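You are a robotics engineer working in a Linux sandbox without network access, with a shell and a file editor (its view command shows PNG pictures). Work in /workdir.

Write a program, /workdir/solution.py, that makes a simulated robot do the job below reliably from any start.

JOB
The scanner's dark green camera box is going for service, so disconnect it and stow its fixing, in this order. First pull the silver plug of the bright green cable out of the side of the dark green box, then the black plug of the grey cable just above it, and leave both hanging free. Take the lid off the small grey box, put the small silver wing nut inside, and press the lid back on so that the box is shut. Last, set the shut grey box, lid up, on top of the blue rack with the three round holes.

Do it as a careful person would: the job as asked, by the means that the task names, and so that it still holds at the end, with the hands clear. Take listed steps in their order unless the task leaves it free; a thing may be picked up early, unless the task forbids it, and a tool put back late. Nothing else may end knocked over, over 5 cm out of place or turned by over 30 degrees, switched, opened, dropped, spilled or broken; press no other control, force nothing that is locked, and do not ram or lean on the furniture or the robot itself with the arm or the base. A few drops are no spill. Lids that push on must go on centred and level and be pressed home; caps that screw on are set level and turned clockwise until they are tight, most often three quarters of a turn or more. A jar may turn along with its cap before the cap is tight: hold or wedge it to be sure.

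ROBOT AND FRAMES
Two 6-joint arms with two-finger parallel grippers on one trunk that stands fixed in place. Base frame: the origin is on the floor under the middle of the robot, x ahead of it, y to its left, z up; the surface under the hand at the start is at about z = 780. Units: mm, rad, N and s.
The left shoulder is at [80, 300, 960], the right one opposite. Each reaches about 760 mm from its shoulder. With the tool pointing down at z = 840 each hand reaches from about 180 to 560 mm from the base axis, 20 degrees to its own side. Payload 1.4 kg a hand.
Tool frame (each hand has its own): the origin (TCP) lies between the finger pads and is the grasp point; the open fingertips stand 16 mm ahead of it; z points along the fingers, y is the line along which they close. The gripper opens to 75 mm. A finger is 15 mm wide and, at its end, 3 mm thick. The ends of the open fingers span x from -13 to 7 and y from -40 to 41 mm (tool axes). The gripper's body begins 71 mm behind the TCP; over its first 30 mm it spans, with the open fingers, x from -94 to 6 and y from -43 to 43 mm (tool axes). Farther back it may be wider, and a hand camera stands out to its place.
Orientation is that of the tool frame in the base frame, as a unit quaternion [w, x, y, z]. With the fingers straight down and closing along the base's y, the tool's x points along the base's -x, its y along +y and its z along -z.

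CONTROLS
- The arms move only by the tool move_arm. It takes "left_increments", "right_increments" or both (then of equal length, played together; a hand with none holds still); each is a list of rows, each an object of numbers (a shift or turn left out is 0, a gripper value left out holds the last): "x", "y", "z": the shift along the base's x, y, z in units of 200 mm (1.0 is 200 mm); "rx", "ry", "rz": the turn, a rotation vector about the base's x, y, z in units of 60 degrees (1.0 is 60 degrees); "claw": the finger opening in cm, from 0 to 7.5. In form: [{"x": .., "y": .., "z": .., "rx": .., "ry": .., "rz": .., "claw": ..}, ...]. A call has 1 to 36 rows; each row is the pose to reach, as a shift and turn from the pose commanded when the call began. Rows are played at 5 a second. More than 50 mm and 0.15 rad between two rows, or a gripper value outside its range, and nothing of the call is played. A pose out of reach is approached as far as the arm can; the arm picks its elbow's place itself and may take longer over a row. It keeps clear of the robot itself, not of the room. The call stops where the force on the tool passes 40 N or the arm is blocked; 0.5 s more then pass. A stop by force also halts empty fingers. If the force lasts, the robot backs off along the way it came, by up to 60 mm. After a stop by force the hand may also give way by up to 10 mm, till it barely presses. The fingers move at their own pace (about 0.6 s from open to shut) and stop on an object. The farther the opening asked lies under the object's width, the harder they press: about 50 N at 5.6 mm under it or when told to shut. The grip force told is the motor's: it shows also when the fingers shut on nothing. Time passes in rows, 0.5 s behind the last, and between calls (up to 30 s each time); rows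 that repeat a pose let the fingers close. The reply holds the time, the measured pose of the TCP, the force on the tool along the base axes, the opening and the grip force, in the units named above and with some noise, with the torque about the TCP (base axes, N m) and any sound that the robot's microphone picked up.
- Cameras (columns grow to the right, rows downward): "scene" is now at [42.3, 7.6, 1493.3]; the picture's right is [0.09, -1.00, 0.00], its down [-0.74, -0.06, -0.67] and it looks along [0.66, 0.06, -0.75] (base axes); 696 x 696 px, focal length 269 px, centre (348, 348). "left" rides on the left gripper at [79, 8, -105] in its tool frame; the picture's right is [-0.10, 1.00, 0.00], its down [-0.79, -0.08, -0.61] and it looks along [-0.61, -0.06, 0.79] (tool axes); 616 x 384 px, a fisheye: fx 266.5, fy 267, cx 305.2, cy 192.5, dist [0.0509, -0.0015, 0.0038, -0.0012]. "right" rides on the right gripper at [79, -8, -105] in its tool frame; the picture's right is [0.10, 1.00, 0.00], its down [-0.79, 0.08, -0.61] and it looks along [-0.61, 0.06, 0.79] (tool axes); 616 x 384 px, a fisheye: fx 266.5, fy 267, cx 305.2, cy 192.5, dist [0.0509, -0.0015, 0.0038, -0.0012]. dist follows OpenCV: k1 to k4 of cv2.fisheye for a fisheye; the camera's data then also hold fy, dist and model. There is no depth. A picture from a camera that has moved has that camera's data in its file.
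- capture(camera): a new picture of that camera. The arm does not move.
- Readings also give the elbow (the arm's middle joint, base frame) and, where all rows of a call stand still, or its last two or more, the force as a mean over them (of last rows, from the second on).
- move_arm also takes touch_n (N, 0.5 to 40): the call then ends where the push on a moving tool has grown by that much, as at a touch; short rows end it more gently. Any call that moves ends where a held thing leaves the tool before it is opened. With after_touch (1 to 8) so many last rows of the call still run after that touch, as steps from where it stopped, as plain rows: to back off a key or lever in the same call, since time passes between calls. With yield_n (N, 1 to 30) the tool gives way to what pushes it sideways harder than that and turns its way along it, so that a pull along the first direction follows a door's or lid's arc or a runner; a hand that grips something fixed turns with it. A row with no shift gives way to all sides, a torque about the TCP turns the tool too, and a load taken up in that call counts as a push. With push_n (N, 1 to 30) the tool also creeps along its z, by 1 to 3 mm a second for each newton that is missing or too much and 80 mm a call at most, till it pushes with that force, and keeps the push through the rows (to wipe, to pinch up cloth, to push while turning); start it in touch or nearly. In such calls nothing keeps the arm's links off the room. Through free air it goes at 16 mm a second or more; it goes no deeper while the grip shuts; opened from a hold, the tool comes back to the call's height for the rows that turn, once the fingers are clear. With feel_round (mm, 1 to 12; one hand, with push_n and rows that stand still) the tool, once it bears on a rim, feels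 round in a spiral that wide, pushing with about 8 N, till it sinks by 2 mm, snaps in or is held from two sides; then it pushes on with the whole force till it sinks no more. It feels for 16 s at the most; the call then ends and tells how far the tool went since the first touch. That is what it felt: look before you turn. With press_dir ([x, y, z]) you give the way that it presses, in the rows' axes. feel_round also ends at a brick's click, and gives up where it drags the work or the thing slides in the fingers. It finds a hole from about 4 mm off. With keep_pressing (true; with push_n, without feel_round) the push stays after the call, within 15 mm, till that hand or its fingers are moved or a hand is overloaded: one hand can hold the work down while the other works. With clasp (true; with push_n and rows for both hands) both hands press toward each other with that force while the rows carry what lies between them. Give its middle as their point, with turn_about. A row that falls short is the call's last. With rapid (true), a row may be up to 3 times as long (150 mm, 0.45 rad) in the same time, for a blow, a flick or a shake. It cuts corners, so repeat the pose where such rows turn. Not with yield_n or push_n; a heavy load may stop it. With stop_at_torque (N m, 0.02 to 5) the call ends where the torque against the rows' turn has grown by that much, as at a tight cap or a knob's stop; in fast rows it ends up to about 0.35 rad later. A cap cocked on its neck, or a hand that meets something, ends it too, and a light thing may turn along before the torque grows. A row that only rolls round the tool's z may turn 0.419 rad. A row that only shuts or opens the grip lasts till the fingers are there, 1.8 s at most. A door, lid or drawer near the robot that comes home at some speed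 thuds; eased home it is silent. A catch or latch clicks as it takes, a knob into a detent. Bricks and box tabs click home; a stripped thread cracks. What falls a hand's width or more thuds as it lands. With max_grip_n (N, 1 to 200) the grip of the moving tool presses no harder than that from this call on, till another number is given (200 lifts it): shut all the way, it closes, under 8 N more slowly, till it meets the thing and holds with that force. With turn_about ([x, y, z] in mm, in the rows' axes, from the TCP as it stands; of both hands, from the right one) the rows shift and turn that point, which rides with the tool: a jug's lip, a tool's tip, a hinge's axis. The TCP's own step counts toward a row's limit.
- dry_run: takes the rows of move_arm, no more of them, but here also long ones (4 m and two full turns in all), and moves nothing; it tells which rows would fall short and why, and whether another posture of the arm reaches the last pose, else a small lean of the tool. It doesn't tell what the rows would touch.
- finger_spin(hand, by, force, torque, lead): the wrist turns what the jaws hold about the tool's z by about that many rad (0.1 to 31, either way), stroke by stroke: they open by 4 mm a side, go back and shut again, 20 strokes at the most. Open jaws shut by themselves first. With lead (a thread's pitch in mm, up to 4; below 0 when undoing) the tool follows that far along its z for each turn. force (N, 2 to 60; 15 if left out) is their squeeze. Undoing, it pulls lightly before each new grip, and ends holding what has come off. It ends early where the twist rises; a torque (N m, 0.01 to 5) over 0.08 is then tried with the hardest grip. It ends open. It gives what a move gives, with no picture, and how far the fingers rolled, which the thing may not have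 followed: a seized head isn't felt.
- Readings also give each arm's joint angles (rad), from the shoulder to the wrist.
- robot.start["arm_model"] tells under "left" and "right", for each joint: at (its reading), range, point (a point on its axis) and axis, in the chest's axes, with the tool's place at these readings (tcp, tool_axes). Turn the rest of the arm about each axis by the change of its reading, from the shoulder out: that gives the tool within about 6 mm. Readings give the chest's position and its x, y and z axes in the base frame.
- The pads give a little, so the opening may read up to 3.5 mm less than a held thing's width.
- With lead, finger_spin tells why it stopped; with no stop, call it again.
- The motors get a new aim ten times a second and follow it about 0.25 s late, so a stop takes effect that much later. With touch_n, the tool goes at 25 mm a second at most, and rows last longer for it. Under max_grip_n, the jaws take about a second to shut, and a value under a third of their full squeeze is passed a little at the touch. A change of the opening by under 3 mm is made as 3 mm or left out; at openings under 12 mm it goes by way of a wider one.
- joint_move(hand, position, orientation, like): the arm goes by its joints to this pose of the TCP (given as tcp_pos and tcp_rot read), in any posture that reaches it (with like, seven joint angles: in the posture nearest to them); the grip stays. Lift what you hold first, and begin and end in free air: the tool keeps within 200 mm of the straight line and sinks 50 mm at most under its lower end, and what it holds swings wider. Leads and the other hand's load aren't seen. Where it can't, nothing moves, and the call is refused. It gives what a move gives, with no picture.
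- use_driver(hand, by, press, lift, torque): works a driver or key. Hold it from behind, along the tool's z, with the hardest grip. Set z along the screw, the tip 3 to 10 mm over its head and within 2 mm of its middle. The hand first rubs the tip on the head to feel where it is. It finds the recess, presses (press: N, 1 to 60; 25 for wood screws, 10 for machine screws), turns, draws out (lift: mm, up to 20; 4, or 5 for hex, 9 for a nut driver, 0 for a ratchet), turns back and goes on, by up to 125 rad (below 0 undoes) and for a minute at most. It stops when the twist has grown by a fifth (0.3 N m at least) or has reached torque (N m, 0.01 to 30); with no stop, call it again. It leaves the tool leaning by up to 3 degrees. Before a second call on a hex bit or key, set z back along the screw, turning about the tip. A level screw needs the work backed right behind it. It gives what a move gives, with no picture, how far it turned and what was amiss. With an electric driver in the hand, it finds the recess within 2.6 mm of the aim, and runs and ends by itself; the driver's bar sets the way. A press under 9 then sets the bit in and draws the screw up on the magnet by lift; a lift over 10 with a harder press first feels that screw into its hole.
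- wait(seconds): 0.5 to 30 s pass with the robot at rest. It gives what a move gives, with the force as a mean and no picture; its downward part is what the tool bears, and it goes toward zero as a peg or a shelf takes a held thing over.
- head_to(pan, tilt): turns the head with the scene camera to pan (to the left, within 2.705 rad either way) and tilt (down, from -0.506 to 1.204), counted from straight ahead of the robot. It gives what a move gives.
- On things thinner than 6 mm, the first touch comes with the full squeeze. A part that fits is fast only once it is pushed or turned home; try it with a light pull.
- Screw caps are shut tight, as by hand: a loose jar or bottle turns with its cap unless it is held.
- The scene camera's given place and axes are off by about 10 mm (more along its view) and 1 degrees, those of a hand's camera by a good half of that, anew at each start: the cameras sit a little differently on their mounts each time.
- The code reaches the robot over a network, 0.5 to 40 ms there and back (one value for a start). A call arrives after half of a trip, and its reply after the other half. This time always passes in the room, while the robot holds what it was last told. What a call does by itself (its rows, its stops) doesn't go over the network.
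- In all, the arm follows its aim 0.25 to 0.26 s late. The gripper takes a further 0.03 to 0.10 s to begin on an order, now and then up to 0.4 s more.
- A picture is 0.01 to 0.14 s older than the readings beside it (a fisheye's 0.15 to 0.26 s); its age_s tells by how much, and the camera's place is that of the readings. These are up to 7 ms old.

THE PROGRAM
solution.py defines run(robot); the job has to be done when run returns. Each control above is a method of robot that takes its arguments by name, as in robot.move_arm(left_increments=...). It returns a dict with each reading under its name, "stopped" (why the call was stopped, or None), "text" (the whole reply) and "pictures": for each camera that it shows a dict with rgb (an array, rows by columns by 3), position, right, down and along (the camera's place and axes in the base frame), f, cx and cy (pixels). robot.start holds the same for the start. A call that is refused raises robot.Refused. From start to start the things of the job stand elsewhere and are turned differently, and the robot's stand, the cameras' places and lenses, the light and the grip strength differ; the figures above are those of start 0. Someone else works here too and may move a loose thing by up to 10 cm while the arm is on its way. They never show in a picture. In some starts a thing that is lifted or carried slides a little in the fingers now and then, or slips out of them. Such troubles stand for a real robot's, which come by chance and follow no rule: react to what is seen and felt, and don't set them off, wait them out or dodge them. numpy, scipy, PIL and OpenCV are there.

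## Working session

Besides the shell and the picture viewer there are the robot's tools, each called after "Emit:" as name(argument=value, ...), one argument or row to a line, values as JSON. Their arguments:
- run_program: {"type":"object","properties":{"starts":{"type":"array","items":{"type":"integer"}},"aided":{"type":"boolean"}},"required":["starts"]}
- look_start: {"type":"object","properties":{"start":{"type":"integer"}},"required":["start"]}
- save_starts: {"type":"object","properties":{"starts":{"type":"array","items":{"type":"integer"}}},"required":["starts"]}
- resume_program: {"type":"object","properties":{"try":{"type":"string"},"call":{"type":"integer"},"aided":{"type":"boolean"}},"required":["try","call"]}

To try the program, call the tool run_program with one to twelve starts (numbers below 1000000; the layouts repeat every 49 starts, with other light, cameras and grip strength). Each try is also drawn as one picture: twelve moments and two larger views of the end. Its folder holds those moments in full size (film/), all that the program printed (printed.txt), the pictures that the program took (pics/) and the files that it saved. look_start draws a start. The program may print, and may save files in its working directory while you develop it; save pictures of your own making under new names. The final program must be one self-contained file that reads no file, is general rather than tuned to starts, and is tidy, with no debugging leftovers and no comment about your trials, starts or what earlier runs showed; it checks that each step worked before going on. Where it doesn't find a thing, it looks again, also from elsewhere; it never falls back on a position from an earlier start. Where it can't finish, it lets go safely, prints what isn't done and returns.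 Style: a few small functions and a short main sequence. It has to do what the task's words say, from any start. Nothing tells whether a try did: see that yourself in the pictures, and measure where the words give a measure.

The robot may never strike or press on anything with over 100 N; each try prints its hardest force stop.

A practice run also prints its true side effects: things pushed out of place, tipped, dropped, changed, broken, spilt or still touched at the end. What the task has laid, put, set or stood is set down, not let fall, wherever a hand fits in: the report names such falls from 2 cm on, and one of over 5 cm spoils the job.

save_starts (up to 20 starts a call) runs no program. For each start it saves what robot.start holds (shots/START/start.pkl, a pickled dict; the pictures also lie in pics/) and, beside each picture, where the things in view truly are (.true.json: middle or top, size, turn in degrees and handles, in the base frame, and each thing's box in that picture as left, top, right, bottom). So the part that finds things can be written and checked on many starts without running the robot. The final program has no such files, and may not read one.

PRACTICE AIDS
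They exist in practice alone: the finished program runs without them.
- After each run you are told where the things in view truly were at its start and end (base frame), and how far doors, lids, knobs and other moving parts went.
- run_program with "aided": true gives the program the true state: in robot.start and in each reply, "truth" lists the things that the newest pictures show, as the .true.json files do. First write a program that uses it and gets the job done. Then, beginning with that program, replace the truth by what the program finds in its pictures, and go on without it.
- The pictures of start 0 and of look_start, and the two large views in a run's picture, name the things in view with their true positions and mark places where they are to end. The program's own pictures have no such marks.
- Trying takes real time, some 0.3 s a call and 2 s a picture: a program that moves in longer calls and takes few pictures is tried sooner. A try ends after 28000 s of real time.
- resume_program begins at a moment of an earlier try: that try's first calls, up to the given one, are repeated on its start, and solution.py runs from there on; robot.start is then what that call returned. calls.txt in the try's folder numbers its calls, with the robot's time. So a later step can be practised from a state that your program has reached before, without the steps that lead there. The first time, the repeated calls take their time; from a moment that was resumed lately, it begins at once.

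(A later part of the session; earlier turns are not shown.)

View /workdir/pics/m1.png

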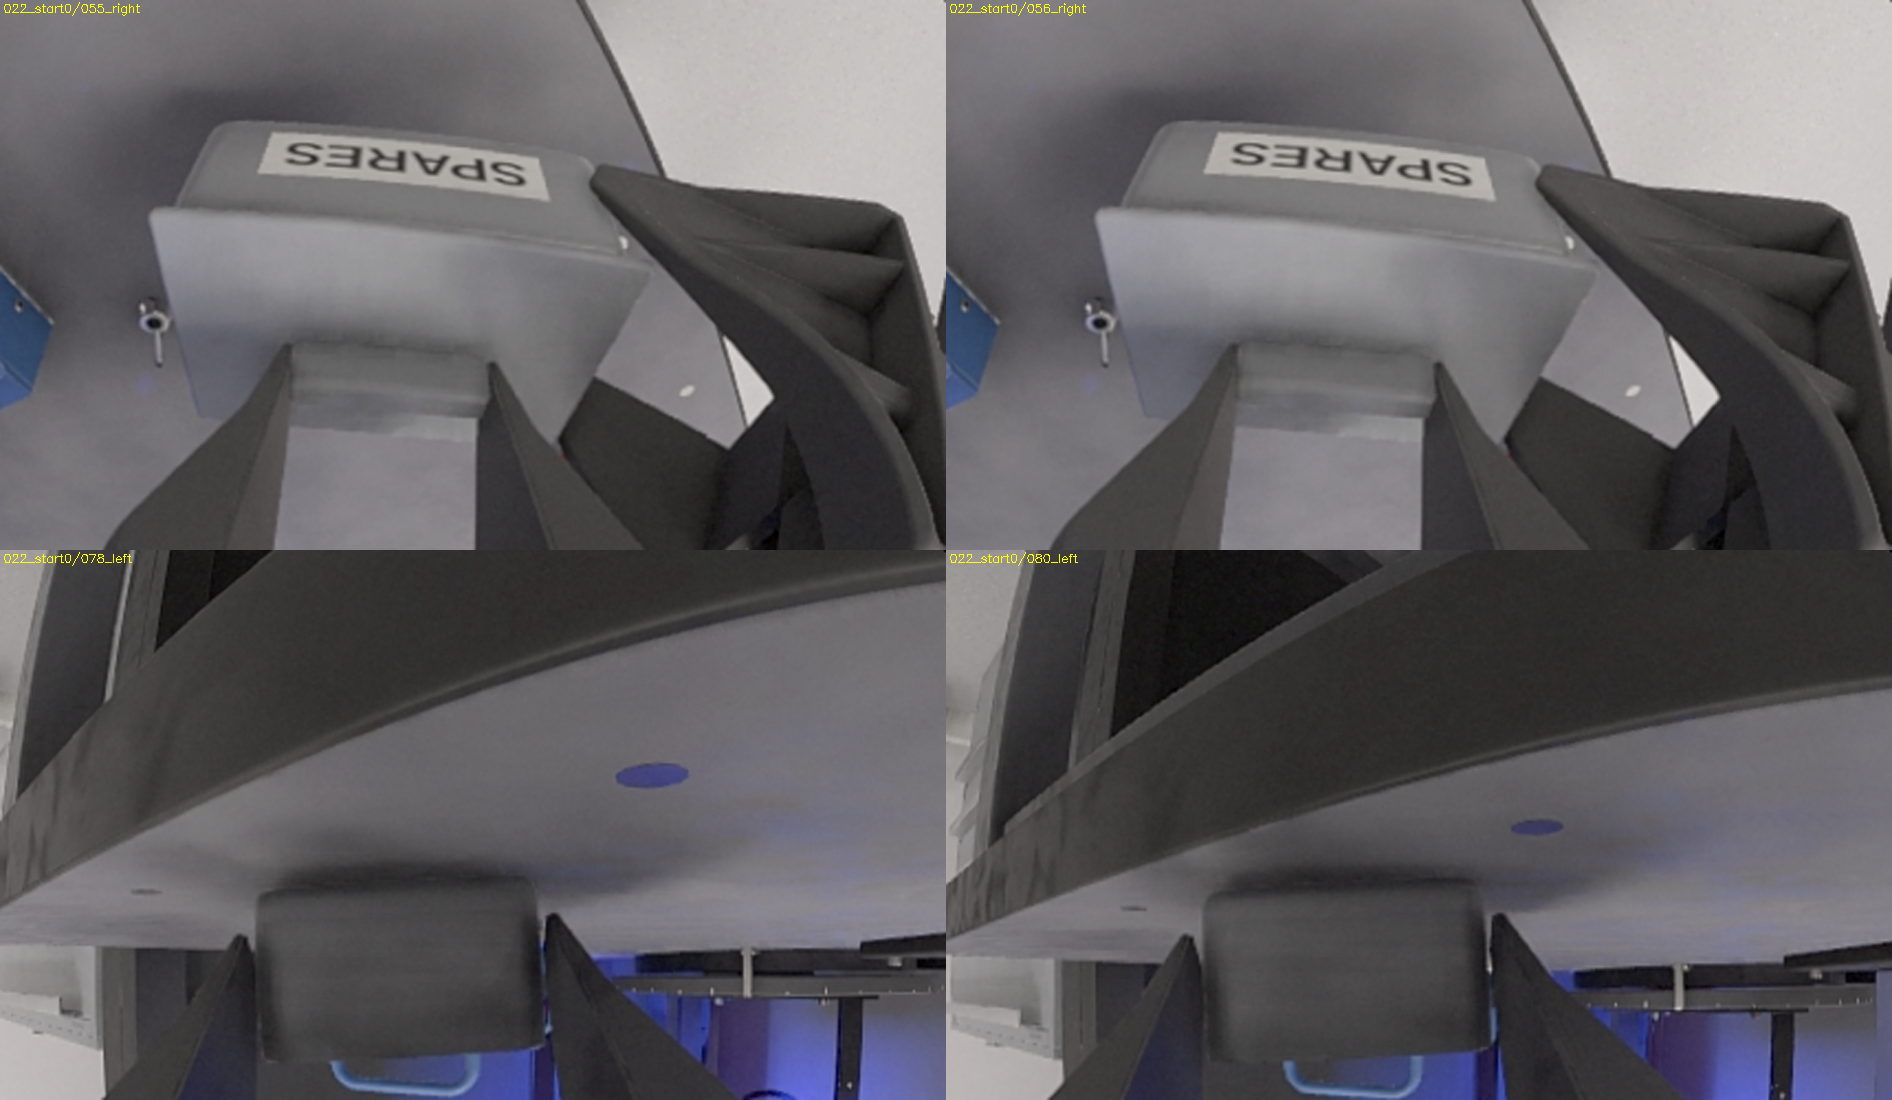

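```bash
cd /workdir; ls; ls src dev runs; wc -l src/*.py; cat src/a_base.py src/b_arm.py
```

```text
dev
pics
runs
shots
solution.py
src
start0
dev:
__pycache__
d.py
e1.py
e10.py
e11.py
e12.py
e13.py
e14.py
e15.py
e16.py
e2.py
e3.py
e4.py
e5.py
e6.py
e7.py
e8.py
e9.py
fing.py
fingers.npy
g1.py
g2.py
g3.py
g4.py
h15.py
id.py
kin.py
lib0.py
mont.py
pv.py
r1.py
t1.py
tab.py
vis.py
x.py

runs:
003_start0
004_start0
005_start0
006_start0
007_start0
008_start0
009_start0
010_start0
011_start0
012_start0
013_start0
014_start0
015_start0
015_start4
016_start0
017_start13
017_start16
017_start29
017_start3
018_start29
019_start29
020_start13
020_start27
020_start29
020_start3
021_start0
022_start0

src:
a_base.py
b_arm.py
c_vision.py
d_shapes.py
e_hand.py
g_plugs.py
   60 src/a_base.py
  123 src/b_arm.py
  165 src/c_vision.py
   35 src/d_shapes.py
   28 src/e_hand.py
   41 src/g_plugs.py
  452 total
"""Unplugs the scanner's camera box, shuts the wing nut in the grey box and sets that on the rack.

Lengths are in mm, forces in N and angles in degrees (joint angles in rad). Poses are 4 x 4
matrices in the base frame.
"""
import itertools

import cv2
import numpy as np
from numpy.linalg import inv, norm
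from scipy.ndimage import map_coordinates
from scipy.optimize import least_squares
from scipy.spatial.transform import Rotation

UP = np.array([0.0, 0.0, 1.0])


class Failed(Exception):
    """A step did not have its effect."""


# ---------------------------------------------------------------- geometry

def turn(x=0.0, y=0.0, z=0.0):
    return cv2.Rodrigues(np.radians([x, y, z]).astype(float))[0]


def frame(position=(0, 0, 0), rotation=np.eye(3)):
    pose = np.eye(4)
    pose[:3, 3], pose[:3, :3] = position, rotation
    return pose


def place(pose, points):
    return np.asarray(points, float) @ pose[:3, :3].T + pose[:3, 3]


def shifted(pose, shift):
    return frame(shift) @ pose


def unit(vectors):
    return vectors / (norm(vectors, axis=-1, keepdims=True) + 1e-12)


def bearing(vector):
    return np.degrees(np.arctan2(vector[1], vector[0]))


def change(start, end):
    """Shift and rotation vector from one pose to another."""
    twist = np.degrees(cv2.Rodrigues(end[:3, :3] @ start[:3, :3].T)[0][:, 0])
    return end[:3, 3] - start[:3, 3], twist


def pointing(yaw, lean, roll=0.0):
    """Tool orientation: lean 0 points down, lean 90 points level along yaw."""
    return turn(z=yaw) @ turn(y=180 - lean) @ turn(z=roll)


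# ---------------------------------------------------------------- arms

class Arm:
    JOINTS = [0, 1, 3, 4, 5, 6]
    FRICTION = np.array([0.003, 0.010, 0.007, 0.006, 0.005, 0.003])   # rad a joint trails its aim
    STIFFNESS = np.array([80, 80, 80, 10, 10, 10]) * 1000.0           # N mm per rad

    def __init__(self, robot, side):
        self.robot, self.side = robot, side
        model, chest = robot.start["arm_model"][side], np.array(robot.start["chest position"])
        self.rest, self.limits, points, axes = (
            np.array(model[key])[self.JOINTS] for key in ("at", "range", "point", "axis"))
        self.points, self.axes = points + chest, unit(axes)
        self.home = frame(model["tcp"] + chest, Rotation.from_matrix(np.transpose(model["tool_axes"])).as_matrix())
        self.heading, self.sag = np.zeros(6), np.zeros(6)
        self.offset, self.skew = np.eye(4), np.eye(4)
        self.read(robot.start)
        self.aim = self.pose

    def read(self, reply):
        w, x, y, z = reply[self.side + "_tcp_rot"]
        told = frame(reply[self.side + "_tcp_pos"], Rotation.from_quat([x, y, z, w]).as_matrix())
        self.pose = self.offset @ told @ self.skew
        self.angles = np.array(reply[self.side + "_joint angles"])[self.JOINTS]
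        self.width = reply[self.side + "_grip_width"]
        self.reply = reply

    def correct(self, truly):
        """Takes in where the tool truly is, so that later readings and aims allow for the difference."""
        offset = frame(truly[:3, 3] - self.pose[:3, 3])
        skew = frame(rotation=self.pose[:3, :3].T @ truly[:3, :3])
        self.offset, self.skew = offset @ self.offset, self.skew @ skew
        self.pose, self.aim = truly, offset @ self.aim @ skew

    def forward(self, angles):
        """Tool pose and Jacobian at the given joint angles."""
        link, points, axes = self.offset, [], []
        for point, axis, angle in zip(self.points, self.axes, np.degrees(angles - self.rest)):
            points.append(place(link, point))
            axes.append(link[:3, :3] @ axis)
            rotation = turn(*axis * angle)
            link = link @ frame(point - rotation @ point, rotation)
        pose = link @ self.home @ self.skew
        return pose, np.hstack([np.cross(axes, pose[:3, 3] - points), axes]).T

    def solve(self, goal, margin=0.02):
        """Joint angles for a tool pose, or None if it is out of reach."""
        angles, scale = self.rest.copy(), np.repeat([1 / 300, 1], 3)
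        angles[0] = np.radians(self.yaw_to(goal[:3, 3])) * self.axes[0, 2]
        for _ in range(25):
            pose, jacobian = self.forward(angles)
            shift, twist = change(pose, goal)
            error, jacobian = np.r_[shift, np.radians(twist)] * scale, jacobian * scale[:, None]
            if norm(error) < 3e-4:
                return angles
            step = np.linalg.solve(jacobian.T @ jacobian + 1e-3 * np.eye(6), jacobian.T @ error)
            angles = np.clip(angles + step * min(1, 0.5 / abs(step).max()), *(self.limits + [margin, -margin]).T)
        return None

    def yaw_to(self, point):
        return bearing(point[:2] - self.points[0, :2])

    def swung(self, yaw):
        """The motion of turning the whole arm about its shoulder."""
        return frame(self.points[0], turn(z=yaw)) @ frame(-self.points[0])

    def toward(self, aim, part):
        """The pose at a part of the way to a new aim, on an arc round the shoulder."""
        swing = self.yaw_to(aim[:3, 3]) - self.yaw_to(self.aim[:3, 3])
        shift, twist = change(self.aim, self.swung(-swing) @ aim)
        return self.swung(swing * part) @ frame(self.aim[:3, 3] + shift * part, turn(*twist * part) @ self.aim[:3, :3])

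    def aim_for(self, goal, force=(0, 0, 0), at=None):
        """The command that brings the tool to a pose against friction and exerts a force there or at a point."""
        angles = self.solve(goal)
        if angles is None:
            raise Failed(f"a pose is out of the {self.side} arm's reach")
        torque = np.zeros(3) if at is None else np.cross(at - goal[:3, 3], force)
        angles = angles + self.forward(angles)[1].T @ np.r_[force, torque] / self.STIFFNESS
        self.heading = np.where(abs(angles - self.angles) > 0.0015, np.sign(angles - self.angles), self.heading)
        return self.forward(angles + self.heading * self.FRICTION + self.sag)[0]

    def move(self, goal, step=40, force=(0, 0, 0)):
        play({self: self.aim_for(goal, force)}, step)

    def reach(self, goal, step=40, within=3.0):
        """Goes to a pose in free air and corrects until the readings agree with it."""
        for _ in range(5):
            self.move(goal, step)
            self.sag = np.clip(self.sag + 0.5 * (self.solve(goal) - self.angles), -0.04, 0.04)
            shift, twist = change(self.pose, goal)
            if max(norm(shift), norm(twist)) < within:
                return

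    def fold(self, yaw):
        """Draws the hand in above the table and turns the arm to a yaw."""
        for angle in (self.yaw_to(self.pose[:3, 3]), yaw):
            self.move(self.swung(angle) @ frame([*self.points[0, :2] + [290, 0], 1000], pointing(0, 30)))

    def grip(self, opening):
        play({self: self.aim}, claw=opening / 10)
        return self.width


def play(aims, step=40, **claw):
    """Moves one or both arms to new aims, by about a step in each row."""
    paces = [change(arm.toward(aim, part), arm.toward(aim, part + 0.1)) for arm, aim in aims.items() for part in (0, 0.9)]
    count = int(10 * max(max(norm(shift) / step, norm(twist) / min(7, step / 2)) for shift, twist in paces)) + 1
    ways = {arm: [arm.toward(aim, row / count) for row in range(1, count + 1)] for arm, aim in aims.items()}
    for first in range(0, count, 36):
        rows = {}
        for arm, way in ways.items():
            steps = [np.concatenate(change(arm.aim, pose)) / np.repeat([200, 60], 3) for pose in way[first:first + 36]]
            rows[arm.side + "_increments"] = [dict(zip(("x", "y", "z", "rx", "ry", "rz"), row.tolist()), **claw) for row in steps]
        reply = arm.robot.move_arm(**rows)
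        if "out of reach" in reply["text"] or "heard" in reply: print("  note", reply["clock"], reply.get("heard"), [k[:22] for k in reply if "out of" in k], claw)
        for arm, way in ways.items():
            arm.read(reply)
            arm.aim = arm.pose if reply["stopped"] else way[:first + 36][-1]
        if reply["stopped"]:
            raise Failed(f"a move was stopped: {reply['stopped']}")
```

```bash
cd /workdir; cat src/c_vision.py src/d_shapes.py src/e_hand.py src/g_plugs.py
```

```text
# ---------------------------------------------------------------- pictures

class View:
    """A picture with its camera. Pixels covered by the hidden point sets carry no edges."""

    def __init__(self, picture, pose=None, hidden=()):
        axes = np.column_stack([picture[key] for key in ("right", "down", "along")])
        self.pose = frame(picture["position"], Rotation.from_matrix(axes).as_matrix()) if pose is None else pose
        self.focal = np.array([picture["f"], picture.get("fy", picture["f"])])
        self.centre = np.array([picture["cx"], picture["cy"]])
        self.angles = np.linspace(0, 1.5, 1500)
        self.radii = (self.angles * np.polyval([*picture["dist"][::-1], 1], self.angles ** 2)
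                      if "dist" in picture else np.tan(self.angles))
        self.rgb = np.asarray(picture["rgb"], np.float32)
        covered = np.zeros(self.rgb.shape[:2], np.uint8)
        for points in hidden:
            cv2.fillConvexPoly(covered, cv2.convexHull(self.project(points).round().astype(np.int32)), 1)
        blank = np.where(cv2.dilate(covered, np.ones((5, 5))), np.nan, 0)
        smooth = cv2.GaussianBlur(self.rgb, (0, 0), 0.8) + 5
        grey = smooth.mean(2)
        cast = np.median((smooth / grey[..., None])[grey > np.median(grey)], 0)
        red, green, blue = (smooth / cast).transpose(2, 0, 1)
        self.channels = {"tone": grey / (np.median(grey) + 15) + blank,
                         "green": 3 * (green - red) / (green + red) + blank}
        self.colours = {"green": (green > 1.15 * red) & (blue < 1.25 * green),
                        "blue": (green > 1.3 * red) & (blue > 1.3 * green) & (blue - green < 3.5 * (green - red)),
                        "red": red > 1.5 * green}

    def project(self, points):
        local = place(inv(self.pose), points)
        aside = np.hypot(local[..., 0], local[..., 1]) + 1e-9
        radius = np.interp(np.arctan2(aside, local[..., 2]), self.angles, self.radii)
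        return local[..., :2] * (radius / aside)[..., None] * self.focal + self.centre

    def rays(self, pixels):
        flat = (np.asarray(pixels, float) - self.centre) / self.focal
        angle = np.interp(norm(flat, axis=-1, keepdims=True), self.radii, self.angles)
        return np.concatenate([unit(flat) * np.sin(angle), np.cos(angle)], -1) @ self.pose[:3, :3].T

    def hit(self, pixels, level):
        """Where the rays of the pixels meet a level plane."""
        rays, eye = self.rays(pixels), self.pose[:3, 3]
        return eye + rays * (level - eye[2]) / rays[..., 2:]

    def drawn(self, edges):
        """Pixels and inward normals of edge pieces."""
        ends = self.project(edges)
        along = unit(ends[..., 1, :] - ends[..., 0, :])
        return ends[..., 0, :], along[..., ::-1] * [1, -1]

    def contrast(self, channel, pixels, across):
        return sample(self.channels[channel], pixels + across) - sample(self.channels[channel], pixels - across)


def sample(image, pixels):
    return map_coordinates(image, [pixels[..., 1], pixels[..., 0]], order=1, cval=np.nan)


def blobs(mask, least):
    """Pixels of each patch of the mask with at least so many, largest first."""
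    _, labels, stats, _ = cv2.connectedComponentsWithStats(np.uint8(mask))
    return [np.argwhere(labels == label)[:, ::-1] for label in 1 + np.argsort(-stats[1:, 4]) if stats[label, 4] >= least]


def pieces(corners, spacing):
    """Short edge pieces spread evenly along a chain of corners."""
    length = np.r_[0, np.cumsum(norm(np.diff(corners, axis=0), axis=1))]
    marks = np.arange(spacing / 2, length[-1] - 0.1, spacing)[:, None] + [0, 0.1]
    return np.stack([np.interp(marks, length, column) for column in np.transpose(corners)], -1)


class Shape:
    """Convex parts, front ones first, each brighter (1), darker (-1) or either (0) than what is around it."""

    def __init__(self, channel, spacing, *parts):
        self.channel, self.spacing, self.parts = channel, spacing, parts

    def edges(self, eye):
        side = unit(np.cross(eye, [0.3, 0.9, 0.1]))
        axes = np.column_stack([side, np.cross(side, unit(eye)), -unit(eye)])

        def flat(points):
            local = (points - eye) @ axes
            return np.float32(local[:, :2] / local[:, 2:] * 100)

        edges, signs, fronts = [], [], []
        for points, sign in self.parts:
            rim = points[cv2.convexHull(flat(points), clockwise=True, returnPoints=False)[:, 0]]
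            part = pieces(np.vstack([rim, rim[:1]]), self.spacing)
            for piece, spot in zip(part, flat(part[:, 0]).tolist()):
                if all(cv2.pointPolygonTest(front, spot, True) < -0.5 for front in fronts):
                    edges.append(piece)
                    signs.append(sign)
            fronts.append(flat(rim))
        return np.array(edges), np.array(signs)


class Outline:
    """Open chains of corners with the dark side on their left."""
    channel = "tone"

    def __init__(self, chains):
        self.pieces = np.concatenate([pieces(chain, 2) for chain in chains])

    def edges(self, eye):
        return self.pieces, np.ones(len(self.pieces))


def nudged(pose, offset):
    return pose @ frame(offset[:3], turn(*offset[3:]))


def signed(contrast, signs):
    return np.nan_to_num(np.where(signs, contrast * signs, abs(contrast)))


def search(view, shape, guess, spread):
    """Offset from the guess at which the shape's outline has most contrast, by narrowing random search."""
    random = np.random.default_rng(0)
    offsets, best = random.normal(size=(1200, 6)) * spread, np.zeros(6)
    for width in (6, 5, 4, 3, 3, 2, 2, 1.5, 1.5):
        edges, signs = shape.edges(place(inv(nudged(guess, best)), view.pose[:3, 3]))
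        rotations = Rotation.from_rotvec(offsets[:, 3:], degrees=True).as_matrix()
        moved = edges[::2] @ rotations.transpose(0, 2, 1)[:, None] + offsets[:, None, None, :3]
        pixels, inward = view.drawn(place(guess, moved))
        contrast = signed(view.contrast(shape.channel, pixels, inward * width), signs[::2])
        score = np.tanh(contrast / 0.15).mean(1) - 0.002 * ((offsets / spread) ** 2).sum(1)
        elite = offsets[np.argsort(-score)[:30]]
        best = elite[0]
        offsets = np.vstack([elite, np.repeat(elite[:15], 20, 0) + random.multivariate_normal(
            np.zeros(6), np.cov(elite.T) / 3, 300)])
    return best


def fit(view, shape, guess, spread):
    """Pose of a shape near a guess, and the share of its visible outline that lies on edges."""
    spread = np.array(spread, float)
    offset = search(view, shape, guess, spread)
    for span in (4, 3, 2):
        edges, signs = shape.edges(place(inv(nudged(guess, offset)), view.pose[:3, 3]))
        pixels, inward = view.drawn(place(nudged(guess, offset), edges))
        steps = np.arange(-span, span + 0.1, 0.25)[:, None]
        raw = view.contrast(shape.channel, pixels + steps[..., None] * inward, inward)
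        contrast = signed(raw, signs)
        peaks = contrast[1:-1] * (contrast[1:-1] >= np.maximum(contrast[2:], contrast[:-2]))
        nearest = np.argmax(peaks * np.exp(-0.5 * (steps[1:-1] / span) ** 2), 0)
        weight = np.clip(peaks[nearest, np.arange(len(edges))] / 0.04 - 0.5, 0, 1)
        targets = pixels + steps[1:-1][nearest] * inward

        def misses(offset):
            return ((view.project(place(nudged(guess, offset), edges[:, 0])) - targets) * inward).sum(1)

        offset = least_squares(lambda x: np.r_[weight * np.arctan(misses(x) * 3 / span), x / spread],
                               offset, x_scale=spread, max_nfev=15).x
    matched = (abs(misses(offset)) < 1) & (weight > 0)
    return nudged(guess, offset), matched.sum() / max(np.isfinite(raw).all(0).sum(), len(edges) / 2)


def block(x, y, z, radius=0):
    """Corner points of a block given by its three ranges; its upright edges may be rounded."""
    arc = np.radians(np.arange(0, 91, 22.5))
    return np.array([[x[i] + (1 - 2 * i) * radius * (1 - np.cos(a)), y[j] + (1 - 2 * j) * radius * (1 - np.sin(a)), level]
                     for i, j, a, level in itertools.product((0, 1), (0, 1), arc, z)])


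# ---------------------------------------------------------------- what the things look like

def slab(x, y, z, radius=0):
    """A part of the scanner's head, which is tipped back on its stand."""
    return block(x, z, y, radius)[:, [0, 2, 1]] @ HEAD_TIP.T


def disc(x, radius, level):
    return block((x - radius, x + radius), (-radius, radius), level, radius)


# The scanner's frame sits in the silver plug, with x into the socket and z up.
HEAD_TIP = turn(y=1) @ turn(x=-11)
SCANNER = Shape("green", 6,
                (slab((58, 138), (-36.5, -36.5), (-67, 103), 7), -1),
                (np.vstack([slab((39, 233), (-31.5, 34), (-91, 126), 13), slab((44, 228), (-36.5, 34), (-86, 121), 8),
                            slab((263, 263), (-31.5, 34), (-51, 86))]), 1))
# Where each plug is gripped, and the way from there to where its short cable lets it hang.
PLUGS = {"silver": (HEAD_TIP @ [-2, 0, 0], [-16, 20, -35]), "black": (HEAD_TIP @ [4, 0, 43], [-22, 20, -12])}

# The frames of the box and of its lid sit in the middle of the rim, with x along the handle.
PLATE = block((-57, 57), (-39.5, 39.5), (0.5, 3))
WALLS = block((-55, 55), (-37.5, 37.5), (-44.5, 0), 6)
LID = Shape("tone", 3, (PLATE, 1))
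SHUT_BOX = Shape("tone", 3, (PLATE, 1), (WALLS, 0))
HELD_BOX = Shape("tone", 3, (WALLS, 0), (PLATE, 0))
OPEN_BOX = Shape("tone", 3, (block((-52.5, 52.5), (-35, 35), (0, 0), 4), -1), (block((-55, 55), (-37.5, 37.5), (0, 0), 6), 1), (WALLS, 0))

# Outlines of the left hand's open fingers as its camera sees them, in the tool frame.
FINGERS = (np.array([[7.1, -61.7, -61.1], [7.8, -61, -55.2], [7.6, -55.9, -42.6], [7.6, -44.3, -15], [7.3, -39.2, 12.3],
                     [7.7, -36.6, 11.9], [2.6, -37.1, 13.3], [-4, -36.9, 12.6], [-18.8, -37.2, -4], [-40.5, -38.7, -28.6]]),
           np.array([[-46.3, 39.3, -32.5], [-18.4, 37.3, -1.2], [-4.8, 37.2, 13.4], [4.7, 37.4, 15], [7.7, 37.9, 11.9],
                     [7.5, 39.3, 11.9], [6.9, 45, -14.9], [6.6, 60.1, -52.8], [6.8, 60.1, -68.3]]))


# ---------------------------------------------------------------- hands

class Hand(Arm):
    """An arm with its camera, whose place on the gripper is found from the open fingers in its picture."""

    def __init__(self, robot, side):
        super().__init__(robot, side)
        self.fingers = FINGERS if side == "left" else [finger[::-1] * [1, -1, 1] for finger in FINGERS]
        picture = robot.start["pictures"][side]
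        self.mount = inv(self.pose) @ View(picture).pose
        self.camera, self.certainty = self.mount, 0.0
        self.calibrate(picture)

    def calibrate(self, picture):
        fingers, certainty = fit(View(picture, self.mount), Outline(self.fingers), np.eye(4), (5, 5, 5, 0.5, 0.5, 0.5))
        if certainty > self.certainty:
            self.camera, self.certainty = inv(fingers) @ self.mount, certainty

    def look(self, *held):
        """A picture in which the fingers and the held point sets (tool frame) are blanked."""
        self.read(self.robot.wait(seconds=0.5))
        fingers = [finger - [0, np.sign(finger[0, 1]) * (75 - self.width) / 2, 0] for finger in self.fingers]
        picture = self.robot.capture(camera=self.side)["pictures"][self.side]
        if self.width > 74.5 and self.certainty < 0.9:
            self.calibrate(picture)
        return View(picture, self.pose @ self.camera, [place(self.pose, points) for points in (*fingers, *held)])


# ---------------------------------------------------------------- the plugs

def find_scanner(view):
    for patch in blobs(view.colours["green"], 1500):
        ray = view.rays(patch.mean(0))
        distance = np.sqrt(27000 / len(patch)) * view.focal[0] / (ray @ view.pose[:3, 2]) ** 1.5
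        middles = [frame(view.pose[:3, 3] + ray * distance, turn(z=bearing(ray) - angle)) for angle in (20, 45, 70)]
        pose, quality = max((fit(view, SCANNER, middle @ frame([-125, 5, -35]), (20, 20, 15, 0.5, 0.5, 8))
                             for middle in middles), key=lambda found: found[1])
        if quality > 0.55:
            return pose
    return None


def unplug(hand, scanner, name):
    spot, slack = PLUGS[name]
    grasps = [frame(spot, turn(x=tip) @ pointing(48, 90, -90)) for tip in (-11, 0, 12)]
    grasp = next((grasp for grasp in grasps if hand.solve(scanner @ grasp @ frame([0, 0, 25])) is not None), grasps[-1])
    for attempt in range(3):
        for standoff, spread in (([-10, -125, 0], 12), ([-32, -36, 7], 5)):
            hand.reach(scanner @ shifted(grasp, standoff))
            old = scanner
            scanner, quality = fit(hand.look(), SCANNER, scanner, (spread,) * 3 + (spread / 4,) * 3)
            print(name, *change(old, scanner), quality)
        hand.grip(38)
        hand.reach(scanner @ grasp, 10)
        w0 = hand.grip(0)
        start, out = hand.pose, -scanner[:3, 0]
        for pull in range(0, 25, 3):
            hand.move(shifted(start, out * 18), 4, out * pull)
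            if change(start, hand.pose)[0] @ out > 12:
                break
        print(w0, pull, hand.width)
        held = hand.width > 10
        hand.move(shifted(start, scanner[:3, :3] @ slack), 10)
        hand.grip(38)
        hand.move(hand.pose @ frame([0, 0, -60]), 15)
        if held:
            return scanner
```

```bash
cd /workdir; cat dev/x.py dev/h15.py dev/e15.py dev/e16.py dev/e13.py; cat dev/d.py dev/pv.py
```

```text
import pickle
LOG=[]
np.set_printoptions(precision=1,suppress=True,linewidth=200)
def snap(robot,cam,tag='',arm=None):
    r=dict(robot.capture(camera=cam))
    if arm is not None: r['pose']=arm.pose; r['width']=arm.width
    LOG.append((tag,r)); pickle.dump(LOG,open('log.pkl','wb')); return r
def truth(r,name,near=None):
    c=[x for x in r['truth'] if x['name']==name]
    if near is not None: c.sort(key=lambda x:norm(np.array(x['centre'])[:2]-near[:2]))
    return c[0] if c else None
def tpose(t,dyaw=0): return frame(t['centre'],turn(z=t['yaw']+dyaw))
def show(r,*names):
    print('    ',' | '.join(f"{t['name']} {t['centre']} {t.get('yaw')} {t.get('tilt')}" for t in r['truth'] if t['name'] in names and (t['centre'][1]<200 or 'plug' in t['name'])))
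def pr(T): return f"{T[:3,3]} {Rotation.from_matrix(T[:3,:3]).as_euler('xyz',degrees=True)}"
def dump(view,*items,name=[0],text=''):
    im=cv2.resize((255*(view.rgb/255)**.7).astype(np.uint8),None,fx=2,fy=2,interpolation=cv2.INTER_CUBIC)
    for (sh,T),c in zip(items,((255,0,0),(0,255,0),(255,255,0))):
        for u in (view.project(place(T,sh.edges(place(inv(T),view.pose[:3,3]))[0][:,0]))+.5)*2-.5:
            if np.abs(u).max()<1e4: cv2.circle(im,(int(round(u[0])),int(round(u[1]))),1,c,-1)
    name[0]+=1; cv2.imwrite(f'd{name[0]:02d}{text}.jpg',im[...,::-1])
def restore(robot,path):
    d=pickle.load(open('/workdir/runs/'+path+'/state.pkl','rb')); out=[]
    for x in d:
        if isinstance(x,dict) and 'side' in x:
            h=Hand.__new__(Hand); h.__dict__.update(x); h.robot=robot; out.append(h)
        else: out.append(x)
    return out
def store(*xs): pickle.dump([{k:v for k,v in h.__dict__.items() if k not in('robot','reply')} if isinstance(h,Hand) else h for h in xs],open('state.pkl','wb'))
def upright(p,z): return frame([*p[:2,3],z],turn(z=bearing(p[:3,0])))
def handle(yaw,lean): return frame([0,0,13],pointing(yaw,lean))@frame([0,0,-11])
def see(h,shape,g,sp):
    v=h.look(); T,q=fit(v,shape,g,sp); print('see',h.side,*change(g,T),round(q,2),round(h.certainty,2)); dump(v,(shape,T)); return T
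def tips(x,y,psi): return frame([-55+x,y,-30],pointing(psi,67))@frame([0,0,-15])
def upright(p,z): return frame([*p[:2,3],z],turn(z=bearing(p[:3,0])))
def handle(yaw,lean): return frame([0,0,13],pointing(yaw,lean))@frame([0,0,-11])
def see(h,shape,g,sp):
    v=h.look(); T,q=fit(v,shape,g,sp); print('see',h.side,*change(g,T),round(q,2),round(h.certainty,2)); dump(v,(shape,T)); return T
def tips(x,y,psi): return frame([-55+x,y,-30],pointing(psi,67))@frame([0,0,-15])
def run(robot):
    B,A=[Hand(robot,s) for s in('left','right')]
    box=upright(tpose(truth(robot.start,'parts box',np.array([460,-200]))),825)
    for h in (A,B): h.fold(0)
    g=handle(90,20)
    for up,sp in ((60,(10,10,8,3,3,3)),(30,(3,3,3,1,1,1))):
        A.reach(shifted(box@g,UP*up)); T=see(A,SHUT_BOX,box,sp); A.correct(box@inv(T)@A.pose)
    A.reach(box@g,10); print(A.grip(0))
    A.move(shifted(A.pose,UP*40),15); held=inv(A.pose)@see(A,SHUT_BOX,A.pose@inv(g),(2,2,2,2,2,2))
    box=frame([425,10,883],turn(z=-42)@turn(y=12))
    A.reach(box@inv(held),20)
    for x,sp in ((-70,(10,10,8,3,3,3)),(-28,(3,3,3,1,1,1))):
        B.reach(box@tips(x,9,-10),25); box=A.pose@held; T=see(B,HELD_BOX,box,sp); B.correct(box@inv(T)@B.pose)
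    def st(t):
        A.read(B.reply); r=inv(A.pose@held)@B.pose; print(t,'tips',place(r,[0,0,15])+[55,0,30],'yaw,roll',np.degrees([-r[0,1],r[2,1]]),'box',*change(box,A.pose@held),B.width)
    B.reach(box@tips(3,9,-10),8); st('in')
    for psi,x,f in ((-10,3,(0,-3,0)),(-6,4,(1,-3,0)),(-3,6,(1,-3,0)),(0,9,(1,-3,0)),(3,10,(1,-3,0)),(0,10,(3,0,0))):
        B.move(box@tips(x,0,psi),5,box[:3,:3]@f); st(psi); T=see(B,HELD_BOX,A.pose@held,(2,2,2,1,1,1)); print('    seen tips',place(inv(T)@B.pose,[0,0,15])+[55,0,30])
    B.grip(0); st('grip'); A.look()
    pickle.dump([{k:v for k,v in h.__dict__.items() if k not in('robot','reply')} for h in (A,B)]+[held],open('state.pkl','wb'))
def run(robot):
    A,B,held=restore(robot,'021_start0'); N=('parts box','parts box lid')
    show(snap(robot,'right'),*N)
    a,b=A.pose,B.pose; up=(a@held)[:3,2]; at=place(b,[0,0,12])
    for f in range(1,16):
        play({A:A.aim_for(a,up*f,at),B:B.aim_for(b,-up*f,at)},3); d=(change(a,A.pose)[0]-change(b,B.pose)[0])@up
        print(f,change(a,A.pose)[0],change(b,B.pose)[0],B.width)
        if d>15: break
    A.reach(shifted(a,up*40)); show(snap(robot,'right'),*N)
    A.reach(shifted(a,[-60,-130,30]))
    def at(z,lean,back=0): return frame([*b[:2,3],z],turn(z=-42))@frame([-back,0,0],pointing(0,lean))@frame([0,0,-12])
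    B.reach(at(835,50),8); show(snap(robot,'left'),*N)
    for z in (820,805,795,790): B.move(at(z,50),4); print(z,place(B.pose,[0,0,12]),B.width); show(snap(robot,'left'),*N)
    B.grip(75); show(snap(robot,'left'),*N)
    B.move(at(797,50,25),4); show(snap(robot,'left'),*N)
    B.move(at(815,45,40),4); show(snap(robot,'left'),*N)
    store(A,B,held)
def run(robot):
    H=[Hand(robot,s) for s in('left','right')]
    S=find_scanner(View(robot.start['pictures']['scene'])); ahead=bearing(S[:3,0])+30
    h=min(H,key=lambda h:norm(h.points[0]-S[:3,3]))
    h.fold(h.yaw_to(place(S,[-10,-125,0])))
    for n in PLUGS: S=unplug(h,S,n)
    for h,s in zip(H,(1,-1)): h.fold(ahead+s*85)
    robot.head_to(pan=float(np.radians(ahead)),tilt=.85); robot.wait(seconds=.5); r=snap(robot,'scene','survey'); show(r,'data plug','trigger plug')
import sys, glob, json, time; sys.path.insert(0,'/workdir/dev')
for _f in sorted(glob.glob('/workdir/src/*.py'))+['/workdir/dev/x.py']: exec(compile(open(_f).read(),_f,'exec'))
from mont import mont
def draw(view,items,scale=2,gamma=0.65,crop=None,text=''):
    im=cv2.resize((255*(view.rgb/255)**gamma).astype(np.uint8),None,fx=scale,fy=scale,interpolation=cv2.INTER_CUBIC)
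    for (sh,T),c in zip(items,((255,0,0),(0,255,0),(255,255,0),(0,255,255),(255,0,255))*3):
        P=place(T,sh.edges(place(inv(T),view.pose[:3,3]))[0][:,0] if hasattr(sh,'edges') else sh)
        for u in (view.project(P)+.5)*scale-.5:
            if np.abs(u).max()<1e4: cv2.circle(im,(int(round(u[0])),int(round(u[1]))),1 if scale>=2 else 0,c,-1)
    if crop:
        if len(crop)==2:
            sh,T=items[0]; P=place(T,sh.edges(place(inv(T),view.pose[:3,3]))[0][:,0] if hasattr(sh,'edges') else sh); m=view.project(P).mean(0)
            x=int(np.clip(m[0]-crop[0]/2,0,view.rgb.shape[1]-crop[0])); y=int(np.clip(m[1]-crop[1]/2,0,view.rgb.shape[0]-crop[1])); crop=(x,y,x+crop[0],y+crop[1])
        a=[int(c*scale) for c in crop]; im=im[a[1]:a[3],a[0]:a[2]].copy()
    cv2.putText(im,text,(3,12),0,.42,(255,255,0),1)
    return im
def shot(i): return pickle.load(open(f'/workdir/shots/{i}/start.pkl','rb')), json.load(open(f'/workdir/shots/{i}/pics/000_scene.true.json'))['things']
def bundle(views,make,par,psig,spans=(6,4,3,2,2),research=True):
    """views: list of [view, guess, spread, offset]; make(par)->list of shapes"""
    par=np.array(par,float); p0=par.copy()
    for it,span in enumerate(spans):
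        C=[]
        shs=make(par); ds=[make(par+np.eye(len(par))[k]*.05) for k in range(len(par))]
        H=np.diag(1/np.array(psig,float)**2); g=H@(p0-par); back=[]
        for V in views:
            v,G,sp,off=V
            if off is None or (research and it<2): off=V[3]=search(v,shs[0],G,np.array(sp,float))
            T=nudged(G,off); eye=place(inv(T),v.pose[:3,3]); A=[];B=[];r=[]
            for si,sh in enumerate(shs):
                E,sg=sh.edges(eye); px,n=v.drawn(place(T,E)); st=np.arange(-span,span+.1,.25)[:,None]
                c=signed(v.contrast(sh.channel,px+st[...,None]*n,n),sg); pk=c[1:-1]*(c[1:-1]>=np.maximum(c[2:],c[:-2])); k=np.argmax(pk*np.exp(-.5*(st[1:-1]/span)**2),0)
                w=np.clip(pk[k,np.arange(len(E))]/.04-.5,0,1); d=st[1:-1][k][:,0]; w=w/np.sqrt(1+(d*3/span)**2)
                P=np.vstack([p for p,_ in sh.parts]); Jp=[]
                own=[]
                for e in E:
                    t=unit(e[1]-e[0]); s=(P-e[0])@t; dd=norm(P-e[0]-s[:,None]*t,axis=1)
                    own.append((np.argmin(dd+1e3*(s>0)),np.argmin(dd+1e3*(s<=0))))
                own=np.array(own); la=norm(P[own[:,0]]-E[:,0],axis=1); lb=norm(P[own[:,1]]-E[:,0],axis=1); f=(la/(la+lb+1e-9))[:,None]
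                for dsh in ds:
                    D=np.vstack([p for p,_ in dsh[si].parts])-P
                    Jp.append(((v.project(place(T,E[:,0]+D[own[:,0]]*(1-f)+D[own[:,1]]*f))-px)*n).sum(1)/.05)
                Jo=[((v.project(place(nudged(G,off+np.eye(6)[k]*.01),E[:,0]))-px)*n).sum(1)/.01 for k in range(6)]
                A.append(np.array(Jp).T*w[:,None]);B.append(np.array(Jo).T*w[:,None]);r.append(d*w)
            A=np.vstack(A+[np.zeros((6,len(par)))]);B=np.vstack(B+[np.diag(1/np.array(sp,float))]);r=np.concatenate(r+[-off/sp])
            Bi=np.linalg.pinv(B); Ar=A-B@(Bi@A); H+=Ar.T@Ar; g+=Ar.T@r; back.append((V,Bi,A,r))
        dp=np.linalg.solve(H,g); par+=dp
        for V,Bi,A,r in back: V[3]=V[3]+Bi@(r-A@dp)
        print(span,par,np.mean([np.std(b[3]) for b in back]).round(2))
    return par
def loadpic(f):
    from PIL import Image
    p=json.load(open(f.rsplit('.',1)[0]+'.json')); p['rgb']=np.array(Image.open(f).convert('RGB')); return p
def surveys():
    out=[]
    for d in sorted(glob.glob('/workdir/runs/0[12]*/log.pkl')):
        if int(d.split('/')[3][:3])>=15:
            for tag,r in pickle.load(open(d,'rb')):
                if tag=='survey': out.append((d.split('/')[3],r['pictures']['scene'],r['truth']))
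    return out+[(f's{i}',shot(i)[0]['pictures']['scene'],shot(i)[1]) for i in range(35)]
import sys; sys.path.insert(0,'/workdir/dev')
from mont import *
import numpy as np, cv2
a=sys.argv[1:]; crop=None
if ',' in a[2]: crop=tuple(map(int,a.pop(2).split(',')))
ims=[]
for f in a[2:]:
    im=Image.open(f).convert('RGB')
    if crop: im=im.crop(crop)
    im=(255*(np.array(im)/255)**.65).astype(np.uint8); im=cv2.resize(im,None,fx=float(a[1]),fy=float(a[1]),interpolation=cv2.INTER_AREA if float(a[1])<1 else cv2.INTER_CUBIC)
    cv2.putText(im,f.replace('runs/','').replace('/pics','').replace('.png','').replace('.jpg','')[-40:],(3,12),0,.4,(255,255,0),1); ims.append(im)
mont(ims,cols=int(a[0]))
```

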